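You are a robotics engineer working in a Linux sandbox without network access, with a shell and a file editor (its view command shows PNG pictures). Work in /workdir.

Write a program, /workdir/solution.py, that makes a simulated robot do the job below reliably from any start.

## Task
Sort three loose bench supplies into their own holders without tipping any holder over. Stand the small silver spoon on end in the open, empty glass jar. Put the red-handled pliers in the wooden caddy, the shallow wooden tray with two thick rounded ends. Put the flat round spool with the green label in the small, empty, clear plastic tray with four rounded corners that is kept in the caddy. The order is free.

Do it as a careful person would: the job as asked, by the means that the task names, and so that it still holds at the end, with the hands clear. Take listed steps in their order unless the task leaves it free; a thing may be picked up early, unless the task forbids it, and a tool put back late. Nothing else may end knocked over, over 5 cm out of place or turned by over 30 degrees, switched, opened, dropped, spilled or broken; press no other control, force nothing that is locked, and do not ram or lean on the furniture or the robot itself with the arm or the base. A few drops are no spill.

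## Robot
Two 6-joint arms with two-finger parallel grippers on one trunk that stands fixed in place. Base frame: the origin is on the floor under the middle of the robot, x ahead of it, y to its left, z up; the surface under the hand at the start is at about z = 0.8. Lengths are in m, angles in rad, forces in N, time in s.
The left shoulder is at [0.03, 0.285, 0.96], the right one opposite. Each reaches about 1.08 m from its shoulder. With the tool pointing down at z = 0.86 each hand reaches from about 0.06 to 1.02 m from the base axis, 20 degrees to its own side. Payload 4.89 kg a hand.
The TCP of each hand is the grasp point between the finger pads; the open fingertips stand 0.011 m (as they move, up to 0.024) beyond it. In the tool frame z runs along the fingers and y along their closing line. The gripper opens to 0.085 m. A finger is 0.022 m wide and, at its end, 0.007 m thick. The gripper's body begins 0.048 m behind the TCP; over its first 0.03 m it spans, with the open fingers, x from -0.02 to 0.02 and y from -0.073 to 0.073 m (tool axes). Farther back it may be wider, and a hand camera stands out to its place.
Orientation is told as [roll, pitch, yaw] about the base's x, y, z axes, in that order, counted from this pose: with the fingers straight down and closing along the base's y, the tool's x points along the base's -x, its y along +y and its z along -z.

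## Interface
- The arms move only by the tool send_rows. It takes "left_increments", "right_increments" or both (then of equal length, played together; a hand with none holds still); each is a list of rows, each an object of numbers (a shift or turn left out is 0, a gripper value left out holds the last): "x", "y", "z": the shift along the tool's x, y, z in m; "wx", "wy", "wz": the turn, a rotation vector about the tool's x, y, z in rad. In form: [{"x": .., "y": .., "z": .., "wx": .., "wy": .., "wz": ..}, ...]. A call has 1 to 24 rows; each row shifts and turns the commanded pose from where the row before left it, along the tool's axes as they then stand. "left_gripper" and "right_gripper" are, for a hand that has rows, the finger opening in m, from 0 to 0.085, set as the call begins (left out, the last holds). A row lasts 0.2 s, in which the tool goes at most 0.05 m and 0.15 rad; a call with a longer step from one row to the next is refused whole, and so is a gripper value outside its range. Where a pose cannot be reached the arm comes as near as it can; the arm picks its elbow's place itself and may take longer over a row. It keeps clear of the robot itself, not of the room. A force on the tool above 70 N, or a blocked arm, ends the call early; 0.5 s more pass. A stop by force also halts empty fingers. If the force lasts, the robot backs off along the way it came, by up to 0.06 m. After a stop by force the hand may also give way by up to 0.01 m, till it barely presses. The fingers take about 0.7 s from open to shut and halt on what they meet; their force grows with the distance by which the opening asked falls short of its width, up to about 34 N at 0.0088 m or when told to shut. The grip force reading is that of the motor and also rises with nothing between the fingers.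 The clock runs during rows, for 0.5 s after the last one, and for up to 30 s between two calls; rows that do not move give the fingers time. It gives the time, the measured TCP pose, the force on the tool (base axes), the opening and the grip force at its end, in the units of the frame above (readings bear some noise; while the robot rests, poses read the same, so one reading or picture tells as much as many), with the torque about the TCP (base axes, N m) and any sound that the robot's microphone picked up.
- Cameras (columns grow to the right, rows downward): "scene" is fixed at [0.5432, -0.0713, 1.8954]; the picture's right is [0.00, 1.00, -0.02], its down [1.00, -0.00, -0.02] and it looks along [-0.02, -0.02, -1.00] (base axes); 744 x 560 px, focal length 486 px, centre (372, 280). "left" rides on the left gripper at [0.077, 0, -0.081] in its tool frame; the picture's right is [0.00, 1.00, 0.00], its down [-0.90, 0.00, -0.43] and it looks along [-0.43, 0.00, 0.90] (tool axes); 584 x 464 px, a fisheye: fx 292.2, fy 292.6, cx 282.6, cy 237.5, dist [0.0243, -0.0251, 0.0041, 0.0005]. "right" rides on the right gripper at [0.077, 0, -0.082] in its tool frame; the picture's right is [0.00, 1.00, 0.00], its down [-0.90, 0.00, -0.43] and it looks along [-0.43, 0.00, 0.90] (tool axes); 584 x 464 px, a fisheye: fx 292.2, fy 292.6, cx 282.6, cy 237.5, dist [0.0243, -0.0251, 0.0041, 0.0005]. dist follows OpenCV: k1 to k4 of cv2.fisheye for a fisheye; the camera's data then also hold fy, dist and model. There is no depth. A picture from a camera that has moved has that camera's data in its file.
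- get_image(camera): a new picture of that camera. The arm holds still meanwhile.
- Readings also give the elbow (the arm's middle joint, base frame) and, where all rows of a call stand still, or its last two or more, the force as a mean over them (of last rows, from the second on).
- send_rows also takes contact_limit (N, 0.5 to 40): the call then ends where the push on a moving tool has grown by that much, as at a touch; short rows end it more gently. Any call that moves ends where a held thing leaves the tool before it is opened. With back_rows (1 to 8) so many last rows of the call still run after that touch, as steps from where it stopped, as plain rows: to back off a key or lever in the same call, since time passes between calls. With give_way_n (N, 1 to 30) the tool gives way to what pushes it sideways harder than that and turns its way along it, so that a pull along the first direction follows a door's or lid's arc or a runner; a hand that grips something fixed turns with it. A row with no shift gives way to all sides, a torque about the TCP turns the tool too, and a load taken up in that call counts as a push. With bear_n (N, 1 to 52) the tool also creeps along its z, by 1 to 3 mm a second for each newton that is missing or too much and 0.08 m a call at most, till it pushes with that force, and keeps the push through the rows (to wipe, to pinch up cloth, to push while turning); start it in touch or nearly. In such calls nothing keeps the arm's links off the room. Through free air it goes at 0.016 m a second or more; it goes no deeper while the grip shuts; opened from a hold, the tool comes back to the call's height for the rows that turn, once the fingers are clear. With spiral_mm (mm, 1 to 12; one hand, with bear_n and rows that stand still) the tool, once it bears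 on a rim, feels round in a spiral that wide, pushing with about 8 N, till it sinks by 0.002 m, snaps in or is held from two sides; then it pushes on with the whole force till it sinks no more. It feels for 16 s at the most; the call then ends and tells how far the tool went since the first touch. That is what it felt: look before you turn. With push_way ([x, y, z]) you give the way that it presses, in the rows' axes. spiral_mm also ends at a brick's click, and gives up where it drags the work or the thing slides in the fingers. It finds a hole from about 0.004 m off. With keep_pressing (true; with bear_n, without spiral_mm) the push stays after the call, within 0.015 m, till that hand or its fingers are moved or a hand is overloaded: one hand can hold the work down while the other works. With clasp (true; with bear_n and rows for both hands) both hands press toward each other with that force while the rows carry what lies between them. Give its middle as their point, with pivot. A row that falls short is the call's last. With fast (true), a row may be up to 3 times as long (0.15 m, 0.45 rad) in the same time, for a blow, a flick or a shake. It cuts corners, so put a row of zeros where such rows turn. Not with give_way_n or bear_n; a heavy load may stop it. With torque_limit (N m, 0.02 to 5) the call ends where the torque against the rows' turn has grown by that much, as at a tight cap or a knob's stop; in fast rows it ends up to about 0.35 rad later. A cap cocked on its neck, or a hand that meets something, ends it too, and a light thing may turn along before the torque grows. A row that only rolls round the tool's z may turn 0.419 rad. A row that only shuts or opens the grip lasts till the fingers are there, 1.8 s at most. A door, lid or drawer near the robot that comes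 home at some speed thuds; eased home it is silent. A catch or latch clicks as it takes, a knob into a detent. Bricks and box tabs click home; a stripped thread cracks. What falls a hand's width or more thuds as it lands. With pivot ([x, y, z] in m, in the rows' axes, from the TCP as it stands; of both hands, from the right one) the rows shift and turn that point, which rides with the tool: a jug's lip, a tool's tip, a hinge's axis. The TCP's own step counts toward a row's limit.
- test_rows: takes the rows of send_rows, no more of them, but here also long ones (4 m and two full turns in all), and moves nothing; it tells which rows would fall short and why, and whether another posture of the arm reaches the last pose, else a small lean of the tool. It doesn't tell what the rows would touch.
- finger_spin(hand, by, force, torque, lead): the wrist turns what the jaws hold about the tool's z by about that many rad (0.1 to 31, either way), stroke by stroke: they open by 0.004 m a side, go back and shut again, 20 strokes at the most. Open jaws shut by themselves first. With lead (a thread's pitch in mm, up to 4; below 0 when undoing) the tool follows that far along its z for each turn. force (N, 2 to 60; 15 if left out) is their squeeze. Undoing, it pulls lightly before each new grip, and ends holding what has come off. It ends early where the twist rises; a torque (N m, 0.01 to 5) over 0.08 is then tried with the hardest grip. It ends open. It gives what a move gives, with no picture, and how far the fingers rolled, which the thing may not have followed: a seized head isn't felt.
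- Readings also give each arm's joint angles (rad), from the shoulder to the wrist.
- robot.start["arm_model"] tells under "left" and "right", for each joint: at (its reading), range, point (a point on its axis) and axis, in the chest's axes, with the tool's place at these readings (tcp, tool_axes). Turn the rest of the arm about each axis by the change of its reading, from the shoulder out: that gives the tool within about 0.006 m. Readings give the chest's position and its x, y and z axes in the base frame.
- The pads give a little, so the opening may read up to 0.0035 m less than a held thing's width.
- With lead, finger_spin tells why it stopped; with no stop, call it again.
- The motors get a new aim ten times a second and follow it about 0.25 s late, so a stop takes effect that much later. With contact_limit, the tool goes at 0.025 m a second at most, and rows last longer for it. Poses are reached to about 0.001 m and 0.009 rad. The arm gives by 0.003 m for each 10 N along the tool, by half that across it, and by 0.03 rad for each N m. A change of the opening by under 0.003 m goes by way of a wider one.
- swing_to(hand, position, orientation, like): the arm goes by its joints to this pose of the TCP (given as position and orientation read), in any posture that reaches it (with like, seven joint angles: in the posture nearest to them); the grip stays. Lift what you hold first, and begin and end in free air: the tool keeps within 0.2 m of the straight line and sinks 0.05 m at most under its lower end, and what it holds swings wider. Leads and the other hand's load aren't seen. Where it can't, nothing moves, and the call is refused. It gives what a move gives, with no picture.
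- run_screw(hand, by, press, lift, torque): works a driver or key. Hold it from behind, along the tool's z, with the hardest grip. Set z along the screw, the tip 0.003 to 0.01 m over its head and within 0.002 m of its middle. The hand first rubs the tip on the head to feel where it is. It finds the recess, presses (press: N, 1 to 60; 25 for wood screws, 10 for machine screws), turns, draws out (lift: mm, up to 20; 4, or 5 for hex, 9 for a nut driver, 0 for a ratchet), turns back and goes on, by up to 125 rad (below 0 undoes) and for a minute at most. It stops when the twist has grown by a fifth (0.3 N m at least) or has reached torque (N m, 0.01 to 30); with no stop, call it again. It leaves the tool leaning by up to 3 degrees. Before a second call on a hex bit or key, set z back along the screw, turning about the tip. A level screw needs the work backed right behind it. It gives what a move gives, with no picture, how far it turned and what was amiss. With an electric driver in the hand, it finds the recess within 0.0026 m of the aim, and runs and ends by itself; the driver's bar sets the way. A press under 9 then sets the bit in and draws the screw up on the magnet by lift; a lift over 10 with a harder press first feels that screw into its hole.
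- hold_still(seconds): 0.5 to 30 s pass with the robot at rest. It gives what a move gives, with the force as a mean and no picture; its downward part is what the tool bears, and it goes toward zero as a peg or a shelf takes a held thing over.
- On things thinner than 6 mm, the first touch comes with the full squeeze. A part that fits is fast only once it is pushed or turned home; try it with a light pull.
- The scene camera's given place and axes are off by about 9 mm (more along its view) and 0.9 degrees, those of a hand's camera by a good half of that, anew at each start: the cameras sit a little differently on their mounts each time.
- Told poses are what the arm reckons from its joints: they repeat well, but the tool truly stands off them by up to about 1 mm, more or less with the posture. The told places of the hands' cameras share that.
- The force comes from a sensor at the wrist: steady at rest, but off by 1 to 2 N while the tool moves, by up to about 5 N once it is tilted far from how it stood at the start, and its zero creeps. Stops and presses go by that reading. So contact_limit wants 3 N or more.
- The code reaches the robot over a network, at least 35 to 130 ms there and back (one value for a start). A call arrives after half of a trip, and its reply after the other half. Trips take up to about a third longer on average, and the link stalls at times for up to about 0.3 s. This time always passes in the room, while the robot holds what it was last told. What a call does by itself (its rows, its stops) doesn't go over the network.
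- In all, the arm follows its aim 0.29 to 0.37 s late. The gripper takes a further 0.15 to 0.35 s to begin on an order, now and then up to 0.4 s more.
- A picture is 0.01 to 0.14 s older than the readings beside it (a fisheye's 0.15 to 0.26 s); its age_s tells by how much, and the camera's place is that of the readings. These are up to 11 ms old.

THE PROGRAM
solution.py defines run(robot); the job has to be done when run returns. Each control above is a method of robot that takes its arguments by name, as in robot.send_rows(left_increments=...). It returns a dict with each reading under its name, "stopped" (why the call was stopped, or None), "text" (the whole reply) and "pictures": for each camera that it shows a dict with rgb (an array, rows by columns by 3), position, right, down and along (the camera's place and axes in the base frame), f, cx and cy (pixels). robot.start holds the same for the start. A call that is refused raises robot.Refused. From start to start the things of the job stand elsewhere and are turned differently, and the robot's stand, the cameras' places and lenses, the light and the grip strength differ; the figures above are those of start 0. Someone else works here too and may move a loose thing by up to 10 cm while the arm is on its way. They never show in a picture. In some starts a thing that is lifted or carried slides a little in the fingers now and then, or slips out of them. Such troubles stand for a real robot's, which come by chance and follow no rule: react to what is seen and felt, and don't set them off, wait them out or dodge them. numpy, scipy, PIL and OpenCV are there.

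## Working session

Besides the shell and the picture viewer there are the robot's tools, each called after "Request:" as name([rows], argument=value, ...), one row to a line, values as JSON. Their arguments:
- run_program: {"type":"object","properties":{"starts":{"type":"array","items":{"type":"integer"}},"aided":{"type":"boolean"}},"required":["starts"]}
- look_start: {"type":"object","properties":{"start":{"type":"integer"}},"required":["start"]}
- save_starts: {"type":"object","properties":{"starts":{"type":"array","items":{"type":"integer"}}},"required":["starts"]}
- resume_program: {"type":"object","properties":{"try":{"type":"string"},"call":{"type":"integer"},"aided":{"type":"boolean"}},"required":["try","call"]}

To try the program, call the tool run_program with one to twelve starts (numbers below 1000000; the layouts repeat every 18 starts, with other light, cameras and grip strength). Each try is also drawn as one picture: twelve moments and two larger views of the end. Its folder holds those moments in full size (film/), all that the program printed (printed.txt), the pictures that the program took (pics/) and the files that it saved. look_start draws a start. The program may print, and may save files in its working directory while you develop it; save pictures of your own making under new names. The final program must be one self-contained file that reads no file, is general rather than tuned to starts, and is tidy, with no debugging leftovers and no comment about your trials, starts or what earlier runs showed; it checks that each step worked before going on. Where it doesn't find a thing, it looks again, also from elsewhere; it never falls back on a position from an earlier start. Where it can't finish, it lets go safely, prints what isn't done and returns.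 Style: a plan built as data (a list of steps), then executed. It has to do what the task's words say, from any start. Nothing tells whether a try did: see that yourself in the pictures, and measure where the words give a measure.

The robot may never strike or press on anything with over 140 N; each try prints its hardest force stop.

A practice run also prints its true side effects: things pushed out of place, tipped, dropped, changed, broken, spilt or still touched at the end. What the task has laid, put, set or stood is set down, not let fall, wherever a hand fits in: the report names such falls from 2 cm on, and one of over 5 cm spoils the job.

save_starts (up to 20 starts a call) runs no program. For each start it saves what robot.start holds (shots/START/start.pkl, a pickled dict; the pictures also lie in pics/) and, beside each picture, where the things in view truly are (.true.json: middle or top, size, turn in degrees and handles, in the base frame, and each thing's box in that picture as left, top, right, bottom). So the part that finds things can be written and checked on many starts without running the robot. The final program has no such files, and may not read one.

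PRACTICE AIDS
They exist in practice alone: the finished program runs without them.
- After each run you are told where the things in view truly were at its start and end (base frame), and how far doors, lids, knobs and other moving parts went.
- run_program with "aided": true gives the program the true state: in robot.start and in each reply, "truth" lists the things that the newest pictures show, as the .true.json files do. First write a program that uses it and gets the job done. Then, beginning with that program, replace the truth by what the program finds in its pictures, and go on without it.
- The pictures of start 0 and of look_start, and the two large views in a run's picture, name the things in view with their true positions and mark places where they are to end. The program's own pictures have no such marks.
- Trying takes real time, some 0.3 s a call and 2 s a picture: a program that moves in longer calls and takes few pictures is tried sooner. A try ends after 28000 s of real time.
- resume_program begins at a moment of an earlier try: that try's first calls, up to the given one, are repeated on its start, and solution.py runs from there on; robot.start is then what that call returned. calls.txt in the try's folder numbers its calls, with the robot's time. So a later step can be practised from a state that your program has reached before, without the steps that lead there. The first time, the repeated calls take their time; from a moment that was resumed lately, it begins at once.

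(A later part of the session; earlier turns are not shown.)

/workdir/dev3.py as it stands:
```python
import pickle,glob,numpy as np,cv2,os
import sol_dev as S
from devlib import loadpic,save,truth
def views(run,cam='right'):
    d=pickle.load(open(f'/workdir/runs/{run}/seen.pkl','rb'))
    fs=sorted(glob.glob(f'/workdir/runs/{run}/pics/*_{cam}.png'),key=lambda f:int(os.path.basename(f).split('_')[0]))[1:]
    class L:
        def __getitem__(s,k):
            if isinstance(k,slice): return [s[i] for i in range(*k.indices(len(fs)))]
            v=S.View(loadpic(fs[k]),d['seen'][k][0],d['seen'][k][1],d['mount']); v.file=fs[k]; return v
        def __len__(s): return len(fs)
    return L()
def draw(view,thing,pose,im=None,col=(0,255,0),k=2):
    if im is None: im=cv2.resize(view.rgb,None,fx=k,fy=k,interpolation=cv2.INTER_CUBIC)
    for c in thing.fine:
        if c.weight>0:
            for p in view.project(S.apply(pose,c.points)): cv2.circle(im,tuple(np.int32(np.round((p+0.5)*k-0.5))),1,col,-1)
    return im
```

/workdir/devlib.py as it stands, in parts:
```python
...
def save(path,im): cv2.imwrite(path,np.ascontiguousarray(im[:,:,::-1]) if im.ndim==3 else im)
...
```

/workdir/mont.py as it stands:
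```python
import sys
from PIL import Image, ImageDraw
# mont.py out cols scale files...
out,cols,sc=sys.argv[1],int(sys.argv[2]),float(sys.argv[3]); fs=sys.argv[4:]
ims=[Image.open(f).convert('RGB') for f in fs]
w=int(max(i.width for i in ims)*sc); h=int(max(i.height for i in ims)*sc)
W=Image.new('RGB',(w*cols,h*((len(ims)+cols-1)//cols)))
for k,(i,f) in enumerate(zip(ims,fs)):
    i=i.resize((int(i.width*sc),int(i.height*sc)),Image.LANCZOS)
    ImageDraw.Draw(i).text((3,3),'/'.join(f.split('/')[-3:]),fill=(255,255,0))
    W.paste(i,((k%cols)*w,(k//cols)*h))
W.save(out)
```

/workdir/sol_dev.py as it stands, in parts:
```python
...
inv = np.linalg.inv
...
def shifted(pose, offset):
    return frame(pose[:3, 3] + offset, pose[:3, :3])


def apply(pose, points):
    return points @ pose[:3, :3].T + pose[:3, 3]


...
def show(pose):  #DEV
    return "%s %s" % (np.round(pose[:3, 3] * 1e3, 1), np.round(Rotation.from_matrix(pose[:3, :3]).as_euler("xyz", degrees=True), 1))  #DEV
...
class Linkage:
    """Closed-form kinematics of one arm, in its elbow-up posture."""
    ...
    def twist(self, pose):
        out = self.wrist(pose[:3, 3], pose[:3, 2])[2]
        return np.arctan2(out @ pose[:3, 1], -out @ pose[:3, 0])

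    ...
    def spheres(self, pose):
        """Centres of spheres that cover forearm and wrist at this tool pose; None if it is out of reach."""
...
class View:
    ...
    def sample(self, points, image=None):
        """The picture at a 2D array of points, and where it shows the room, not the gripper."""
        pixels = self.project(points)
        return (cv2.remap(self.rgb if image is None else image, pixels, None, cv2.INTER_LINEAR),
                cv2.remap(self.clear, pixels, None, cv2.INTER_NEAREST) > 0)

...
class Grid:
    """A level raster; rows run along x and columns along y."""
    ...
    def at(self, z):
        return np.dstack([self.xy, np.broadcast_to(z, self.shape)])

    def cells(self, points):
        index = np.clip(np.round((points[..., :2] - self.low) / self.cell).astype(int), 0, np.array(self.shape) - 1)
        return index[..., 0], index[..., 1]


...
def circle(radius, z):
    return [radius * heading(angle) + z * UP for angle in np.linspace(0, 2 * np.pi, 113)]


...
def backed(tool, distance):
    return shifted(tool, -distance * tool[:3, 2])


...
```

```bash
cd /workdir; cat > lg.sh <<'EOF'
#!/bin/bash
# condensed log
grep -v "^  look" runs/$1/log.txt | grep -v "^  move . [0-9]*  \[.*t [0-9.]*  *$" | grep -v "^  move .* touch .*t [0-9.]*  *$" | sed -e 's/ err \[\([^]]*\)\] \[[^]]*\]/ err [\1]/' -e 's/stopped in row \([0-9]*\) (right hand): the force on the tool changed.*/TOUCH/' -e 's/  */ /g' | cut -c1-${2:-170}
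EOF
chmod +x lg.sh; ./lg.sh 007_start18 | tail -n +9
```

```text
 find jar 16 [(0.38, '[ 639.4 -203.5 800. ] [0. 0. 0.]')] [0.38, 0.16, 0.14] moved False
== survey_caddy []
 find caddy 4 [(0.5, '[519.7 124.3 800. ] [ 0. 0. 83.4]')] [0.5, 0.46, 0.26, 0.23, 0.18] moved 2.9
 find tray 4 [(0.26, '[571.6 39.8 805. ] [ 0. 0. 83.9]')] [0.26, 0.13, 0.11, 0.05] moved False
== fetch ['spool', 'tray']
 grasp options 272 direct 2.6 any 0.0
 grasp spool 0.0 [ 0. 0. 24.1] [-180. 0. -150.] 0.083 True
 find spool 1 [(0.75, '[ 446.7 -140.1 800. ] [ 0. 0. -0.]')] [0.75, 0.71, 0.08, 0.07, 0.06] moved 0.1
 bottom 0.72 [0.1 0.1 0. ] [ 0. 0. -0.]
 grip 0 -> 0.064 41.4 F [0.5, 0.9, 1.0] t 124.3 
 taken [-0.2 0.4 0. ] [0. 0. 0.]
 TRUE spool (0.447, -0.139, 0.876) 78.0 0 (0.87, 0.881) in tool [-0. 0. 18.]
 held spool 0.67 0.67 change [ 0.4 0. -0.1] [ 0. -0.1 -0. ]
== carry ['spool', 'tray']
 place 2.4 [571.6 39.8 860. ] [ 0. 0. -84.]
 TRUE spool (0.61, -0.013, 0.891) -6.0 1 (0.885, 0.898) in tool [-0. 0. 19.]
 held spool 0.62 0.65 change [ 2. 0.5 -0.9] [-1. -0.2 0. ]
 find tray 1 [(0.55, '[572.3 37.7 805. ] [ 0. 0. 83.5]')] [0.55, 0.51, 0.18, 0.17, 0.16] moved 2.5
== seat_spool ['spool', 'tray']
 place 3.4 [572.3 37.7 860. ] [ 0. 0. -87.]
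 TRUE spool (0.572, 0.037, 0.835) -9.0 0 (0.829, 0.841) in tool [-0. -0. 19.]
 held spool 0.67 0.7 change [ 1.5 -0.7 -0.1] [-0.1 -0. 0. ]
 tray again [('[1.8 1.5 0. ] [ 0. 0. -0.8]', np.float64(0.26))]
 depth 0.0061
 grip 0.0685 -> 0.0688 0.0 F [1.0, 0.7, 0.4] t 148.5 
== check_spool ['spool', 'tray']
 TRUE spool (0.572, 0.037, 0.812) -9.0 0 (0.806, 0.818) in tool [-1. 0. 95.]
 check spool 0.74 [-1.3 -0. 2.1] [-0.8 -1.3 0. ] 0.38
== fetch ['pliers', 'caddy']
 grasp options 56 direct 14.4 any 5.2
 grasp pliers 1.7 [ 2. 0. 25.2] [180. 0. -6.] 0.056999999999999995 True
 find pliers 1 [(0.54, '[ 880.7 -198. 800. ] [ 0. 0. 175.2]')] [0.54, 0.5, 0.3, 0.25, 0.21] moved 3.1
 bottom 0.5 [0.2 0.4 0. ] [0. 0. 0.2]
 grip 0 -> 0.0504 41.2 F [-0.1, 0.2, 3.5] t 183.2 
 grip 0.057 -> 0.0576 0.1 F [0.5, 0.7, 0.1] t 185.0 
!! the fingers did not shut on the pliers
== fetch ['pliers', 'caddy']
 TRUE pliers (0.88, -0.191, 0.808) 174.0 1 (0.798, 0.817) in tool [ 13. 7. 148.]
 find pliers 2 [(0.47, '[ 879.5 -198.4 800. ] [ 0. 0. 172.9]')] [0.47, 0.26, 0.23, 0.18] moved 4.4
 grasp options 78 direct 14.0 any 5.2
 grasp pliers 1.7 [ 4. -0.2 27.6] [180. 20. -6.] 0.067 True
 find pliers 1 [(0.51, '[ 882.3 -200. 800. ] [ 0. 0. 174.6]')] [0.51, 0.47, 0.24, 0.23, 0.2] moved 4.9
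 bottom 0.4 [ 0.6 -0.9 0. ] [ 0. 0. -1.5]
 grip 0 -> 0.0492 40.7 F [1.2, 1.3, 3.7] t 222.6 
 TRUE pliers (0.881, -0.192, 0.808) 173.0 1 (0.798, 0.817) in tool [ 6. 7. 19.]
 taken [-0. 0.6 0. ] [-0. 0. -2.4]
 TRUE pliers (0.857, -0.187, 0.872) 173.0 1 (0.863, 0.882) in tool [ 7. 7. 20.]
 held pliers 0.49 0.5 change [ 1.1 -0.2 0.8] [-0.1 -0.3 0.1]
== carry ['pliers', 'caddy']
 place 8.9 [462.2 114.8 805. ] [ 0. 0. -101.6]
 TRUE pliers (0.51, 0.111, 0.944) -101.0 1 (0.934, 0.954) in tool [ 6. 7. 20.]
 held pliers 0.31 0.43 change [ 2.6 -2.1 1.8] [ 1.5 -0.7 1.3]
 find caddy 1 [(0.39, '[519.5 126.7 800. ] [ 0. 0. 84.2]')] [0.39, 0.34, 0.18, 0.18, 0.17] moved 5.0
== lay_pliers ['pliers', 'caddy']
 place 9.4 [458.2 115.3 805. ] [ 0. 0. -106.6]
 TRUE pliers (0.452, 0.116, 0.881) -107.0 2 (0.871, 0.891) in tool [ 6. 7. 20.]
 held pliers 0.41 0.46 change [1.5 0.3 0.9] [-0.1 -0.2 -0.6]
 move r 5 touch [0.4598 0.1135 0.8335] err [0. 0.6 7. ] w 0.0492 F [0.9, 1.7, -3.4] t 252.9 TOUCH
 grip 0.0592 -> 0.0592 0.1 F [0.8, 1.6, -1.4] t 254.2 
== check_pliers ['pliers', 'caddy']
 TRUE pliers (0.453, 0.117, 0.813) -107.0 1 (0.804, 0.822) in tool [ 7. 7. 89.]
 check pliers 0.53 [-15.6 59. 9.2] [ 0.9 -0.2 169.2]
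== fetch ['spoon', 'jar']
 grasp options 14 direct inf any 14.8
 grasp spoon 8.1 [-30.3 -0. 25.8] [180. -5. 180.] 0.024 False
 find spoon 1 [(0.57, '[ 500.9 -237.3 800. ] [ 0. 0. -15.8]')] [0.57, 0.52, 0.35, 0.34, 0.32, 0.31, 0.27, 0.21] moved 2.9
 move r 5 touch [ 0.4715 -0.2287 0.825 ] err [-0.3 0.4 1.2] w 0.0244 F [-0.1, 0.2, 1.1] t 275.4 TOUCH
 bottom 0.17 [0.8 1.8 0. ] [0. 0. 1.7]
 grip 0 -> 0.008 41.6 F [-0.6, 0.5, 0.4] t 279.1 
 TRUE spoon (0.499, -0.236, 0.807) -16.0 0 (0.8, 0.814) in tool [-30. 0. 16.]
 taken [-1.5 0.1 0. ] [0. 0. 0.1]
 TRUE spoon (0.505, -0.238, 0.877) -16.0 0 (0.87, 0.884) in tool [-30. 0. 16.]
 held spoon 0.11 0.12 change [ -6.7 -2.6 -13.3] [ 4.3 -14.6 -3.2]
 aside [ 532.9 -226.6 800. ] [ 0. 0. -69.9]
 TRUE spoon (0.533, -0.226, 0.846) -70.0 0 (0.839, 0.854) in tool [-30. -0. 17.]
 held spoon 0.11 0.12 change [-20.9 -1.8 -15.2] [ 6.1 3.7 -2.7]
 move r 5 touch [ 0.5235 -0.1994 0.8256] err [0.5 0.1 3.1] w 0.008 F [0.3, 0.0, 1.1] t 294.1 TOUCH
 grip 0.023 -> 0.0228 0.0 F [0.2, 0.2, 0.3] t 295.5 
 grasp options 341 direct 2.6 any 0.1
 grasp spoon 1.0 [-35.2 0. 27.2] [180. -26. -0.] 0.024 True
 TRUE spoon (0.533, -0.226, 0.807) -71.0 0 (0.8, 0.814) in tool [ 21. 0. 104.]
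 find spoon 1 [(0.52, '[ 532.3 -226.7 800. ] [ 0. 0. -71.]')] [0.52, 0.41, 0.34, 0.23, 0.19, 0.17, 0.17, 0.0] moved 2.1
 bottom 0.45 [-0.1 -0. 0. ] [0. 0. 0.]
 grip 0 -> 0.008 41.5 F [0.8, 1.2, 4.5] t 318.5 
 TRUE spoon (0.533, -0.226, 0.807) -70.0 0 (0.8, 0.814) in tool [23. -0. 33.]
 taken [ 0.4 -1.3 0. ] [-0. 0. 1.1]
 TRUE spoon (0.523, -0.198, 0.868) -71.0 0 (0.861, 0.875) in tool [23. -1. 33.]
 held spoon 0.45 0.46 change [-0.1 0.1 0.1] [-0.9 -0.5 0. ]
== carry ['spoon', 'jar']
 place 1.6 [ 656.4 -213.3 875.2] [ 0. 77. 150.]
 TRUE spoon (0.612, -0.246, 0.927) 149.0 32 (0.884, 0.97) in tool [24. -0. 33.]
 held spoon 0.26 0.56 change [-1.1 3.7 1.8] [ 4.2 -0.6 -1.8]
 find jar 1 [(0.48, '[ 640.2 -203.4 800. ] [0. 0. 0.]')] [0.48, 0.43, 0.18, 0.15, 0.14] moved 0.8
== stand_spoon ['spoon', 'jar']
 place 2.0 [ 655.3 -216.1 875.2] [ -0. 77. 140.]
 TRUE spoon (0.652, -0.212, 0.959) 143.0 78 (0.889, 1.029) in tool [23. -0. 33.]
 held spoon 0.29 0.35 change [ 8.3 -2.9 -17.8] [-1.8 5.4 -2.8]
 jar again [('[-1.4 1. 0. ] [0. 0. 0.]', np.float64(0.37))]
 TRUE spoon (0.652, -0.211, 0.876) 145.0 78 (0.806, 0.945) in tool [23. -0. 33.]
 held spoon 0.27 0.3 change [-0.1 -0.3 -0.6] [ 0.5 -0.7 -0.2]
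 jar again [('[-1.1 -1.3 0. ] [0. 0. 0.]', np.float64(0.37))]
 grip 0.02 -> 0.02 0.2 F [3.3, 3.8, 2.0] t 348.2 
== check_spoon ['spoon', 'jar']
 TRUE spoon (0.649, -0.209, 0.865) 145.0 62 (0.8, 0.93) in tool [ 35. -0. 106.]
== withdraw []
```

View /workdir/runs/007_start18/film.png

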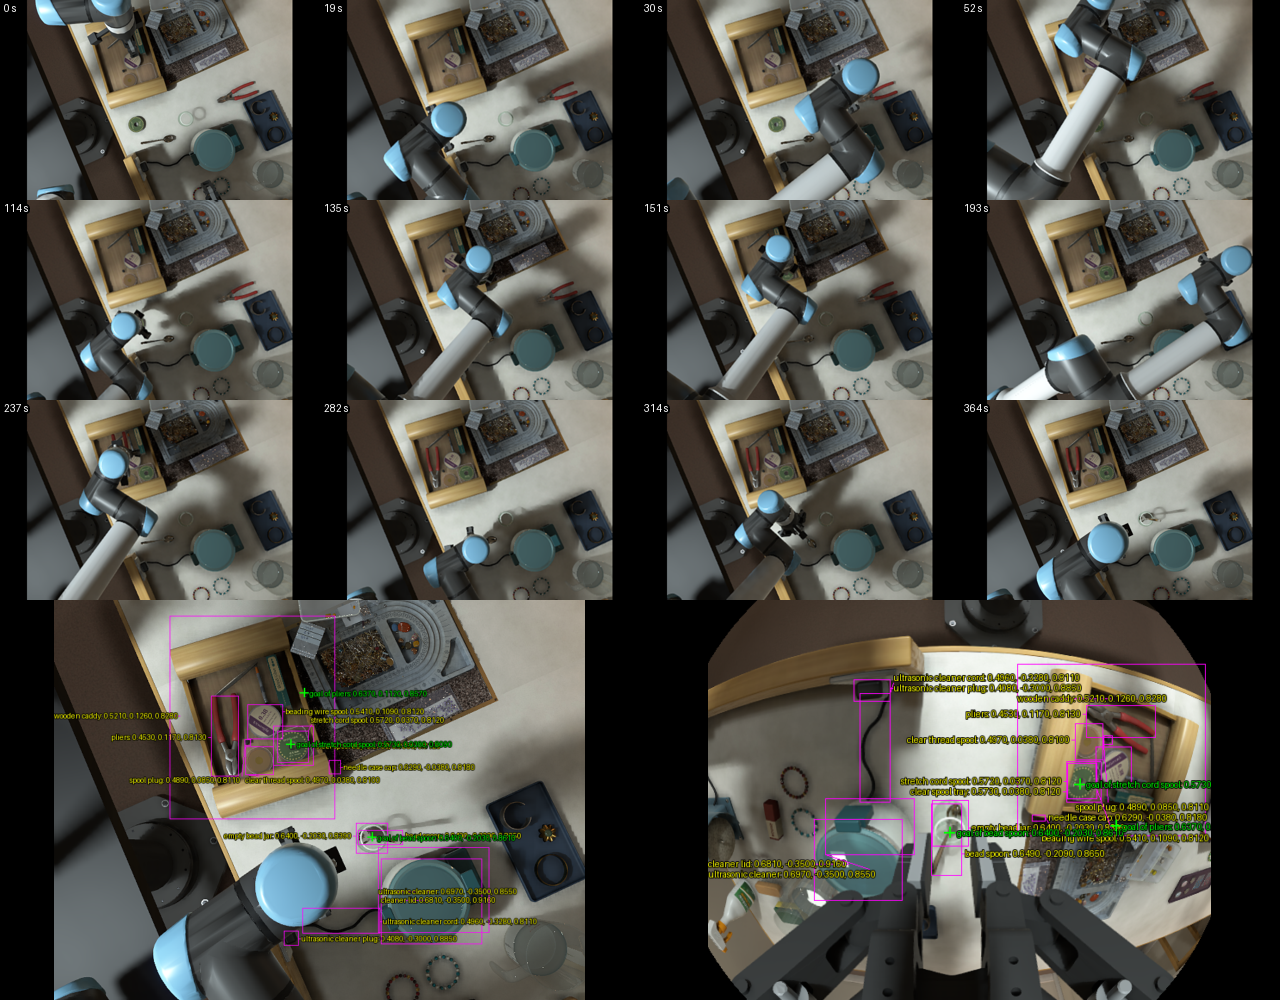

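```bash
cd /workdir; grep -A3 -B3 "grip 0.02 " runs/007_start18/log.txt | cut -c1-200; grep -o '"name": "goal[^}]*}' -r shots/0/pics start0/pics | head; python3 -c "
import json
d=json.load(open('shots/0/pics/000_scene.true.json')); print(d.keys())
"; ./lg.sh 007_start28 | tail -n +12;  ./lg.sh 007_start13 | tail -n +22 | head -40; tail -3 runs/007_start28/log.txt
```

```text
  look 51
 held spoon 0.27 0.3 change [-0.1 -0.3 -0.6] [ 0.5 -0.7 -0.2]
 jar again [('[-1.1 -1.3  0. ] [0. 0. 0.]', np.float64(0.37))]
  grip 0.02 -> 0.02 0.2 F [3.3, 3.8, 2.0] t 348.2  
  move r 6  [ 0.5986 -0.1728  0.958 ] err [ 0.4 -0.5  0. ] [-0.  0.  0.] w 0.02 F [2.9, 3.9, 1.5] t 350.2  
== check_spoon ['spoon', 'jar']
   TRUE spoon (0.649, -0.209, 0.865) 145.0 62 (0.8, 0.93) in tool [ 35.  -0. 106.]
dict_keys(['time_s', 'things'])
 find tray 4 [(0.28, '[421.5 89. 805. ] [ 0. 0. 83.3]')] [0.28, 0.14, 0.1, 0.1] moved False
== fetch ['spool', 'tray']
 grasp options 104 direct 3.4 any 0.4
 grasp spool 0.0 [ 0. 0. 24.1] [180. 0. 140.] 0.083 True
 find spool 1 [(0.72, '[ 490.9 -157.9 800. ] [0. 0. 0.]')] [0.72, 0.68, 0.05, 0.05, 0.03] moved 0.2
 TRUE spool (0.474, -0.085, 0.806) 46.0 0 (0.8, 0.812) in tool [59. 45. 17.]
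 bottom 0.03 [2.9 7.7 0. ] [ 0. 0. -0.]
!! the spool does not lie between the fingers
== fetch ['spool', 'tray']
 find spool 2 [(0.62, '[473.7 -84.6 800. ] [0. 0. 0.]')] [0.62, 0.05, 0.05, 0.03] moved 75.3
 grasp options 204 direct 3.1 any 0.0
 grasp spool 0.0 [ 0. 0. 24.1] [ 180. 0. -120.] 0.083 True
 find spool 1 [(0.72, '[473.2 -84.3 800. ] [0. 0. 0.]')] [0.72, 0.68, 0.06, 0.05, 0.04] moved 0.5
 bottom 0.63 [ 0. -0.1 0. ] [ 0. 0. -0.]
 grip 0 -> 0.0637 29.2 F [-0.9, -0.4, 0.4] t 153.3 
 TRUE spool (0.473, -0.084, 0.806) 46.0 0 (0.8, 0.812) in tool [-1. 0. 18.]
 taken [-0.7 1.6 0. ] [ 0. 0. -0.]
 TRUE spool (0.473, -0.084, 0.876) 46.0 0 (0.87, 0.881) in tool [-1. -0. 18.]
 held spool 0.65 0.67 change [0.3 0.3 0.2] [ 1.4 1.7 -0. ]
== carry ['spool', 'tray']
 place 2.7 [421.5 89. 860. ] [ 0. 0. -117.]
 TRUE spool (0.457, 0.034, 0.891) -72.0 1 (0.884, 0.897) in tool [-1. -0. 19.]
 held spool 0.37 0.49 change [ 1.5 1.1 -2.2] [ 1.1 3.2 -0. ]
 find tray 1 [(0.65, '[422.6 88.3 805. ] [ 0. 0. 83.3]')] [0.65, 0.61, 0.19, 0.18, 0.15] moved 1.3
== seat_spool ['spool', 'tray']
 place 2.0 [422.6 88.3 860. ] [ 0. 0. -111.1]
 TRUE spool (0.421, 0.089, 0.836) -67.0 6 (0.826, 0.846) in tool [-2. 0. 19.]
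 held spool 0.37 0.67 change [ 1.1 0.6 -0.1] [ 1.2 -7.1 -0. ]
 tray again [('[1.8 1.6 0. ] [ 0. 0. -0.]', np.float64(0.25))]
 depth 0.0076
 grip 0.0677 -> 0.0681 0.2 F [-0.9, -0.1, 0.5] t 181.2 
== check_spool ['spool', 'tray']
 TRUE caddy (0.37, 0.173, 0.828) 83.0 0 (0.8, 0.856) in tool [96. 12. 85.]
 TRUE spool (0.42, 0.087, 0.812) -68.0 0 (0.806, 0.818) in tool [-3. -3. 94.]
 TRUE tray (0.421, 0.085, 0.812) 83.0 0 (0.805, 0.818) in tool [-5. -4. 94.]
 check spool 0.66 [1.2 0.8 2.8] [2. 0.4 0.7] 0.52
== fetch ['pliers', 'caddy']
 grasp options 372 direct 13.6 any 1.1
 grasp pliers 0.2 [ 3. -0. 26.7] [180. 10. -0.] 0.067 True
 find pliers 1 [(0.53, '[614. -54.5 800. ] [ 0. 0. -7.3]')] [0.53, 0.49, 0.26, 0.22, 0.18] moved 6.2
 bottom 0.48 [0.3 1.1 0. ] [0. 0. 2.1]
 grip 0 -> 0.0499 29.9 F [-0.8, -0.4, 0.2] t 217.6 
 taken [-0. 0.5 0. ] [0. 0. 2.4]
 TRUE pliers (0.631, -0.064, 0.877) -6.0 1 (0.867, 0.886) in tool [ 6. 7. 19.]
 held pliers 0.39 0.42 change [ 0.1 0.7 -1. ] [ 0.1 -1.8 -0.7]
== carry ['pliers', 'caddy']
 place 12.0 [311.6 166. 805. ] [ 0. 0. -106.8]
 TRUE pliers (0.366, 0.187, 0.94) -108.0 2 (0.929, 0.951) in tool [ 6. 7. 23.]
 held pliers 0.28 0.45 change [ 4.1 -1.6 -2. ] [ 3.3 -0.8 -1.9]
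 find caddy 1 [(0.4, '[368. 172.1 800. ] [ 0. 0. 82.7]')] [0.4, 0.35, 0.33, 0.33, 0.14] moved 4.8
== lay_pliers ['pliers', 'caddy']
 place 12.5 [311.2 162. 805. ] [ 0. 0. -96.8]
 TRUE pliers (0.304, 0.162, 0.881) -96.0 2 (0.871, 0.89) in tool [ 7. 8. 23.]
 held pliers 0.45 0.47 change [ 0.8 -0.1 -0.5] [-0. 1. 0.4]
 move r 14 touch [0.3136 0.1628 0.8407] err [-0.3 0.3 5.3] w 0.0473 F [-0.6, -0.3, -1.4] t 250.0 TOUCH
 grip 0.0573 -> 0.0572 0.0 F [-0.5, 0.2, 0.4] t 252.0 
== check_pliers ['pliers', 'caddy']
 TRUE pliers (0.304, 0.162, 0.816) -95.0 3 (0.803, 0.829) in tool [ 6. 8. 95.]
 check pliers 0.51 [-20.4 56.7 11.7] [ -0.1 -2.1 -178.8]
== fetch ['spoon', 'jar']
 grasp options 383 direct 2.6 any 0.0
 grasp spoon 1.0 [-35.2 0. 27.2] [180. -26. -0.] 0.024 True
 find spoon 1 [(0.49, '[ 330.7 -139.6 800. ] [ 0. 0. -59.3]')] [0.49, 0.45, 0.32, 0.26, 0.24, 0.21, 0.0, 0.0] moved 1.6
 move r 5 touch [ 0.3126 -0.1091 0.8265] err [-0.1 0.2 1.3] w 0.0244 F [-0.1, -0.7, 0.2] t 276.8 TOUCH
 bottom 0.39 [-3. 1.6 0. ] [0. 0. 0.8]
 grip 0 -> 0.0081 29.7 F [-0.1, -0.6, 0.1] t 280.9 
 TRUE spoon (0.331, -0.139, 0.807) -59.0 0 (0.8, 0.814) in tool [23. -1. 34.]
 taken [0.1 3.3 0. ] [-0. 0. 1.1]
 TRUE spoon (0.315, -0.113, 0.87) -59.0 0 (0.863, 0.877) in tool [23. 0. 34.]
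 held spoon 0.06 0.54 change [-1. -2.9 0.9] [ 2. -0.4 -1.9]
== carry ['spoon', 'jar']
 place 1.9 [ 631.8 -160.1 875.2] [ 0. 77. -170.]
 held spool 0.65 0.67 change [ 0.1 -0. -0.2] [-0.4 -0. 0. ]
== carry ['spool', 'tray']
 place 3.0 [623.1 40.9 860. ] [ 0. 0. -77.]
 TRUE spool (0.658, -0.013, 0.892) 44.0 0 (0.886, 0.898) in tool [ 1. 0. 19.]
 held spool 0.65 0.66 change [-0.9 0.2 -0.5] [-0.3 -0.2 0. ]
 find tray 1 [(0.62, '[623.7 38.7 805. ] [ 0. 0. 83.5]')] [0.62, 0.58, 0.17, 0.17, 0.16] moved 2.6
== seat_spool ['spool', 'tray']
 place 3.9 [623.7 38.7 860. ] [ 0. 0. -77.]
 TRUE spool (0.622, 0.039, 0.835) 44.0 1 (0.829, 0.841) in tool [ 1. 0. 19.]
 held spool 0.66 0.68 change [-1.5 -0. -0.2] [-0.1 0.1 0. ]
 tray again [('[-1. 1.9 0. ] [ 0. 0. -0.]', np.float64(0.33))]
 depth 0.0063
 grip 0.0681 -> 0.0684 0.1 F [-0.6, 0.5, 1.3] t 143.8 
== check_spool ['spool', 'tray']
 TRUE spool (0.622, 0.039, 0.812) 44.0 0 (0.806, 0.818) in tool [ 2. 0. 95.]
 check spool 0.7 [1.2 0.1 1.3] [ 0.4 -0.3 -0.1] 0.37
== fetch ['pliers', 'caddy']
 grasp options 38 direct 14.4 any 4.4
 grasp pliers 4.5 [-24. 0.4 27.1] [180. -30. -6.] 0.07100000000000001 True
 find pliers 1 [(0.49, '[1021.2 -69.7 800. ] [0. 0. 7.8]')] [0.49, 0.45, 0.23, 0.21, 0.18] moved 7.5
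 bottom 0.49 [ 0.7 -2.7 0. ] [ 0. 0. -3.3]
!! the pliers does not lie between the fingers
== fetch ['pliers', 'caddy']
!! there is no clear way for the hand
== fetch ['pliers', 'caddy']
!! there is no clear way for the hand
== fetch ['spoon', 'jar']
 grasp options 347 direct 2.8 any 0.2
 grasp spoon 1.0 [-35.2 0. 27.2] [180. -26. -0.] 0.024 True
!! there is no clear way for the hand
== fetch ['spoon', 'jar']
 grasp options 347 direct 2.8 any 0.2
 grasp spoon 1.0 [-35.2 0. 27.2] [180. -26. -0.] 0.024 True
!! there is no clear way for the hand
== fetch ['spoon', 'jar']
 grasp options 347 direct 2.8 any 0.2
 grasp spoon 1.0 [-35.2 0. 27.2] [180. -26. -0.] 0.024 True
!! there is no clear way for the hand
== withdraw []
!! there is no clear way for the hand
 held spoon 0.06 0.54 change [-1.  -2.9  0.9] [ 2.  -0.4 -1.9]
== carry ['spoon', 'jar']
 place 1.9 [ 631.8 -160.1  875.2] [   0.   77. -170.]
```

View /workdir/start0/pics/000_scene.png

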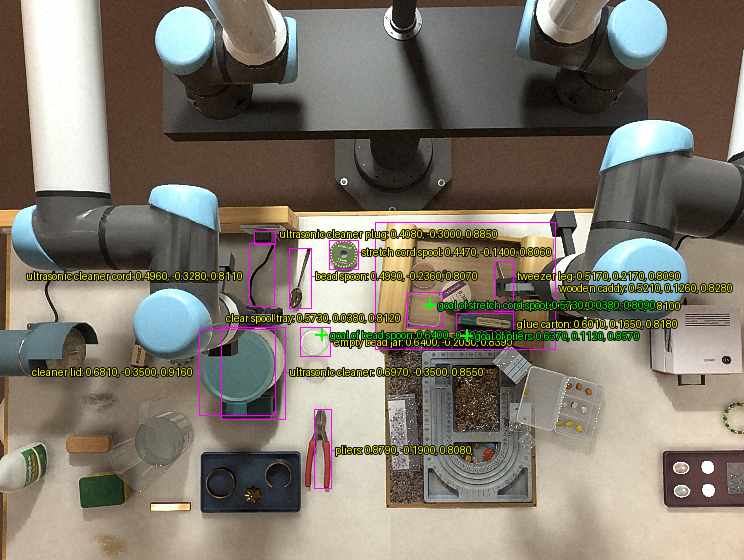

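```bash
cd /workdir; cat > capmap.py <<'EOF'
import sys; sys.path.insert(0,'/workdir')
from dev3 import *
from sol_dev import *
ims=[]
for run in sys.argv[1:]:
    V=views(run); m=pickle.load(open(f'runs/{run}/map.pkl','rb'))
    cad=m['poses']['caddy']; g=Grid((-0.14,-0.12),(0.14,0.12),0.0005)
    im=V[18].sample(apply(cad,g.at(0.01)))[0].copy(); loc=apply(inv(cad),m['points']); loc=loc[(abs(loc[:,:2])<[0.135,0.118]).all(1)]
    for p in loc[np.argsort(loc[:,2])]:
        i,j=g.cells(p); c=cv2.applyColorMap(np.uint8([[np.clip(p[2]/0.04*255,0,255)]]),cv2.COLORMAP_TURBO)[0,0][::-1]
        cv2.circle(im,(int(j),int(i)),1 if p[2]<0.006 else 2,tuple(map(int,c)),-1)
    ims.append(im)
save('/tmp/m.png',np.hstack(ims))
EOF
python3 capmap.py 007_start18 007_start28 007_start13; grep -n -B6 -A3 "no clear way" runs/007_start13/log.txt | head -12 | cut -c1-200; cat > /tmp/a.py <<'EOF'
import sys; sys.path.insert(0,'/workdir')
from dev3 import *
from sol_dev import *
V=views('007_start13'); v=V[len(V)-1]
L=Linkage(pickle.load(open(f'shots/13/start.pkl','rb')),'right')
p=backed(v.tool,0.07); print(show(p),L.twist(p),L.twist_limit,L.spheres(p) is None)
for z in np.arange(0,0.3,0.05): print(z,[L.spheres(shifted(p,[-d,0,z])) is not None for d in (0,0.03,0.06,0.09)])
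EOF
python3 /tmp/a.py
```

```text
109-  move r 4 touch [ 0.9973 -0.0723  0.8269] err [-0.   0.3 -0.2] [-0.004  0.003  0.008] w 0.0716 F [-0.5, 1.8, 0.7] t 177.7  
110-  look 29
111- bottom 0.49 [ 0.7 -2.7  0. ] [ 0.   0.  -3.3]
112-!! the pliers does not lie between the fingers
113-  move r 6  [ 0.9621 -0.0737  0.8876] err [-0.4 -0.3 -0.2] [-0. -0.  0.] w 0.0716 F [0.5, 1.9, 0.1] t 180.8  
114-== fetch ['pliers', 'caddy']
115:!! there is no clear way for the hand
116-  move r 6  [ 0.9277 -0.0751  0.9484] err [ 0.5 -0.3  0.1] [-0.  0.  0.] w 0.0716 F [0.0, 1.4, 0.2] t 183.2  
117-== fetch ['pliers', 'caddy']
118:!! there is no clear way for the hand
119-== fetch ['spoon', 'jar']
120-  grasp options 347 direct 2.8 any 0.2
[962.5 -73.4 887.8] [179.8 -29.9   2.3] -2.954357713174192 2.9443300000000003 True
0.0 [False, False, True, True]
0.05 [False, False, True, True]
0.1 [False, False, True, True]
0.15000000000000002 [False, False, True, True]
0.2 [False, False, True, True]
0.25 [False, False, True, True]
```

View /tmp/m.png

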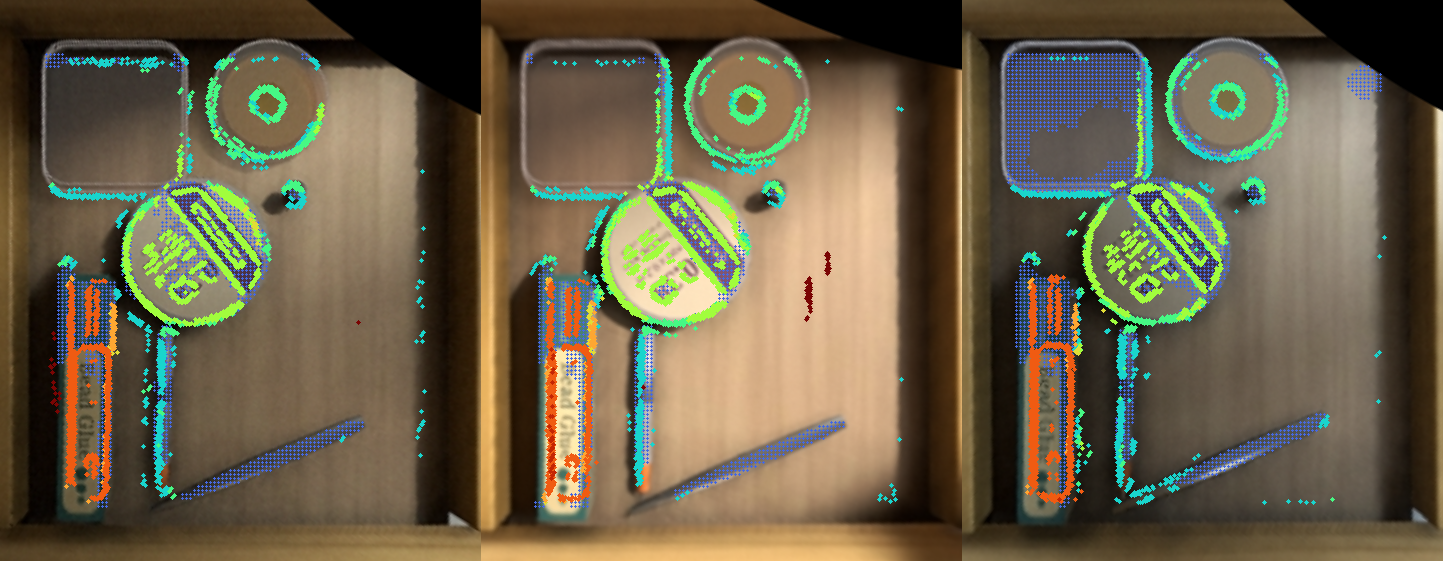

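```bash
cd /workdir; python3 mont.py /tmp/m.png 3 1.0 $(ls runs/007_start18/pics/*_right.png | tail -6)
```

```text
(no output)
```

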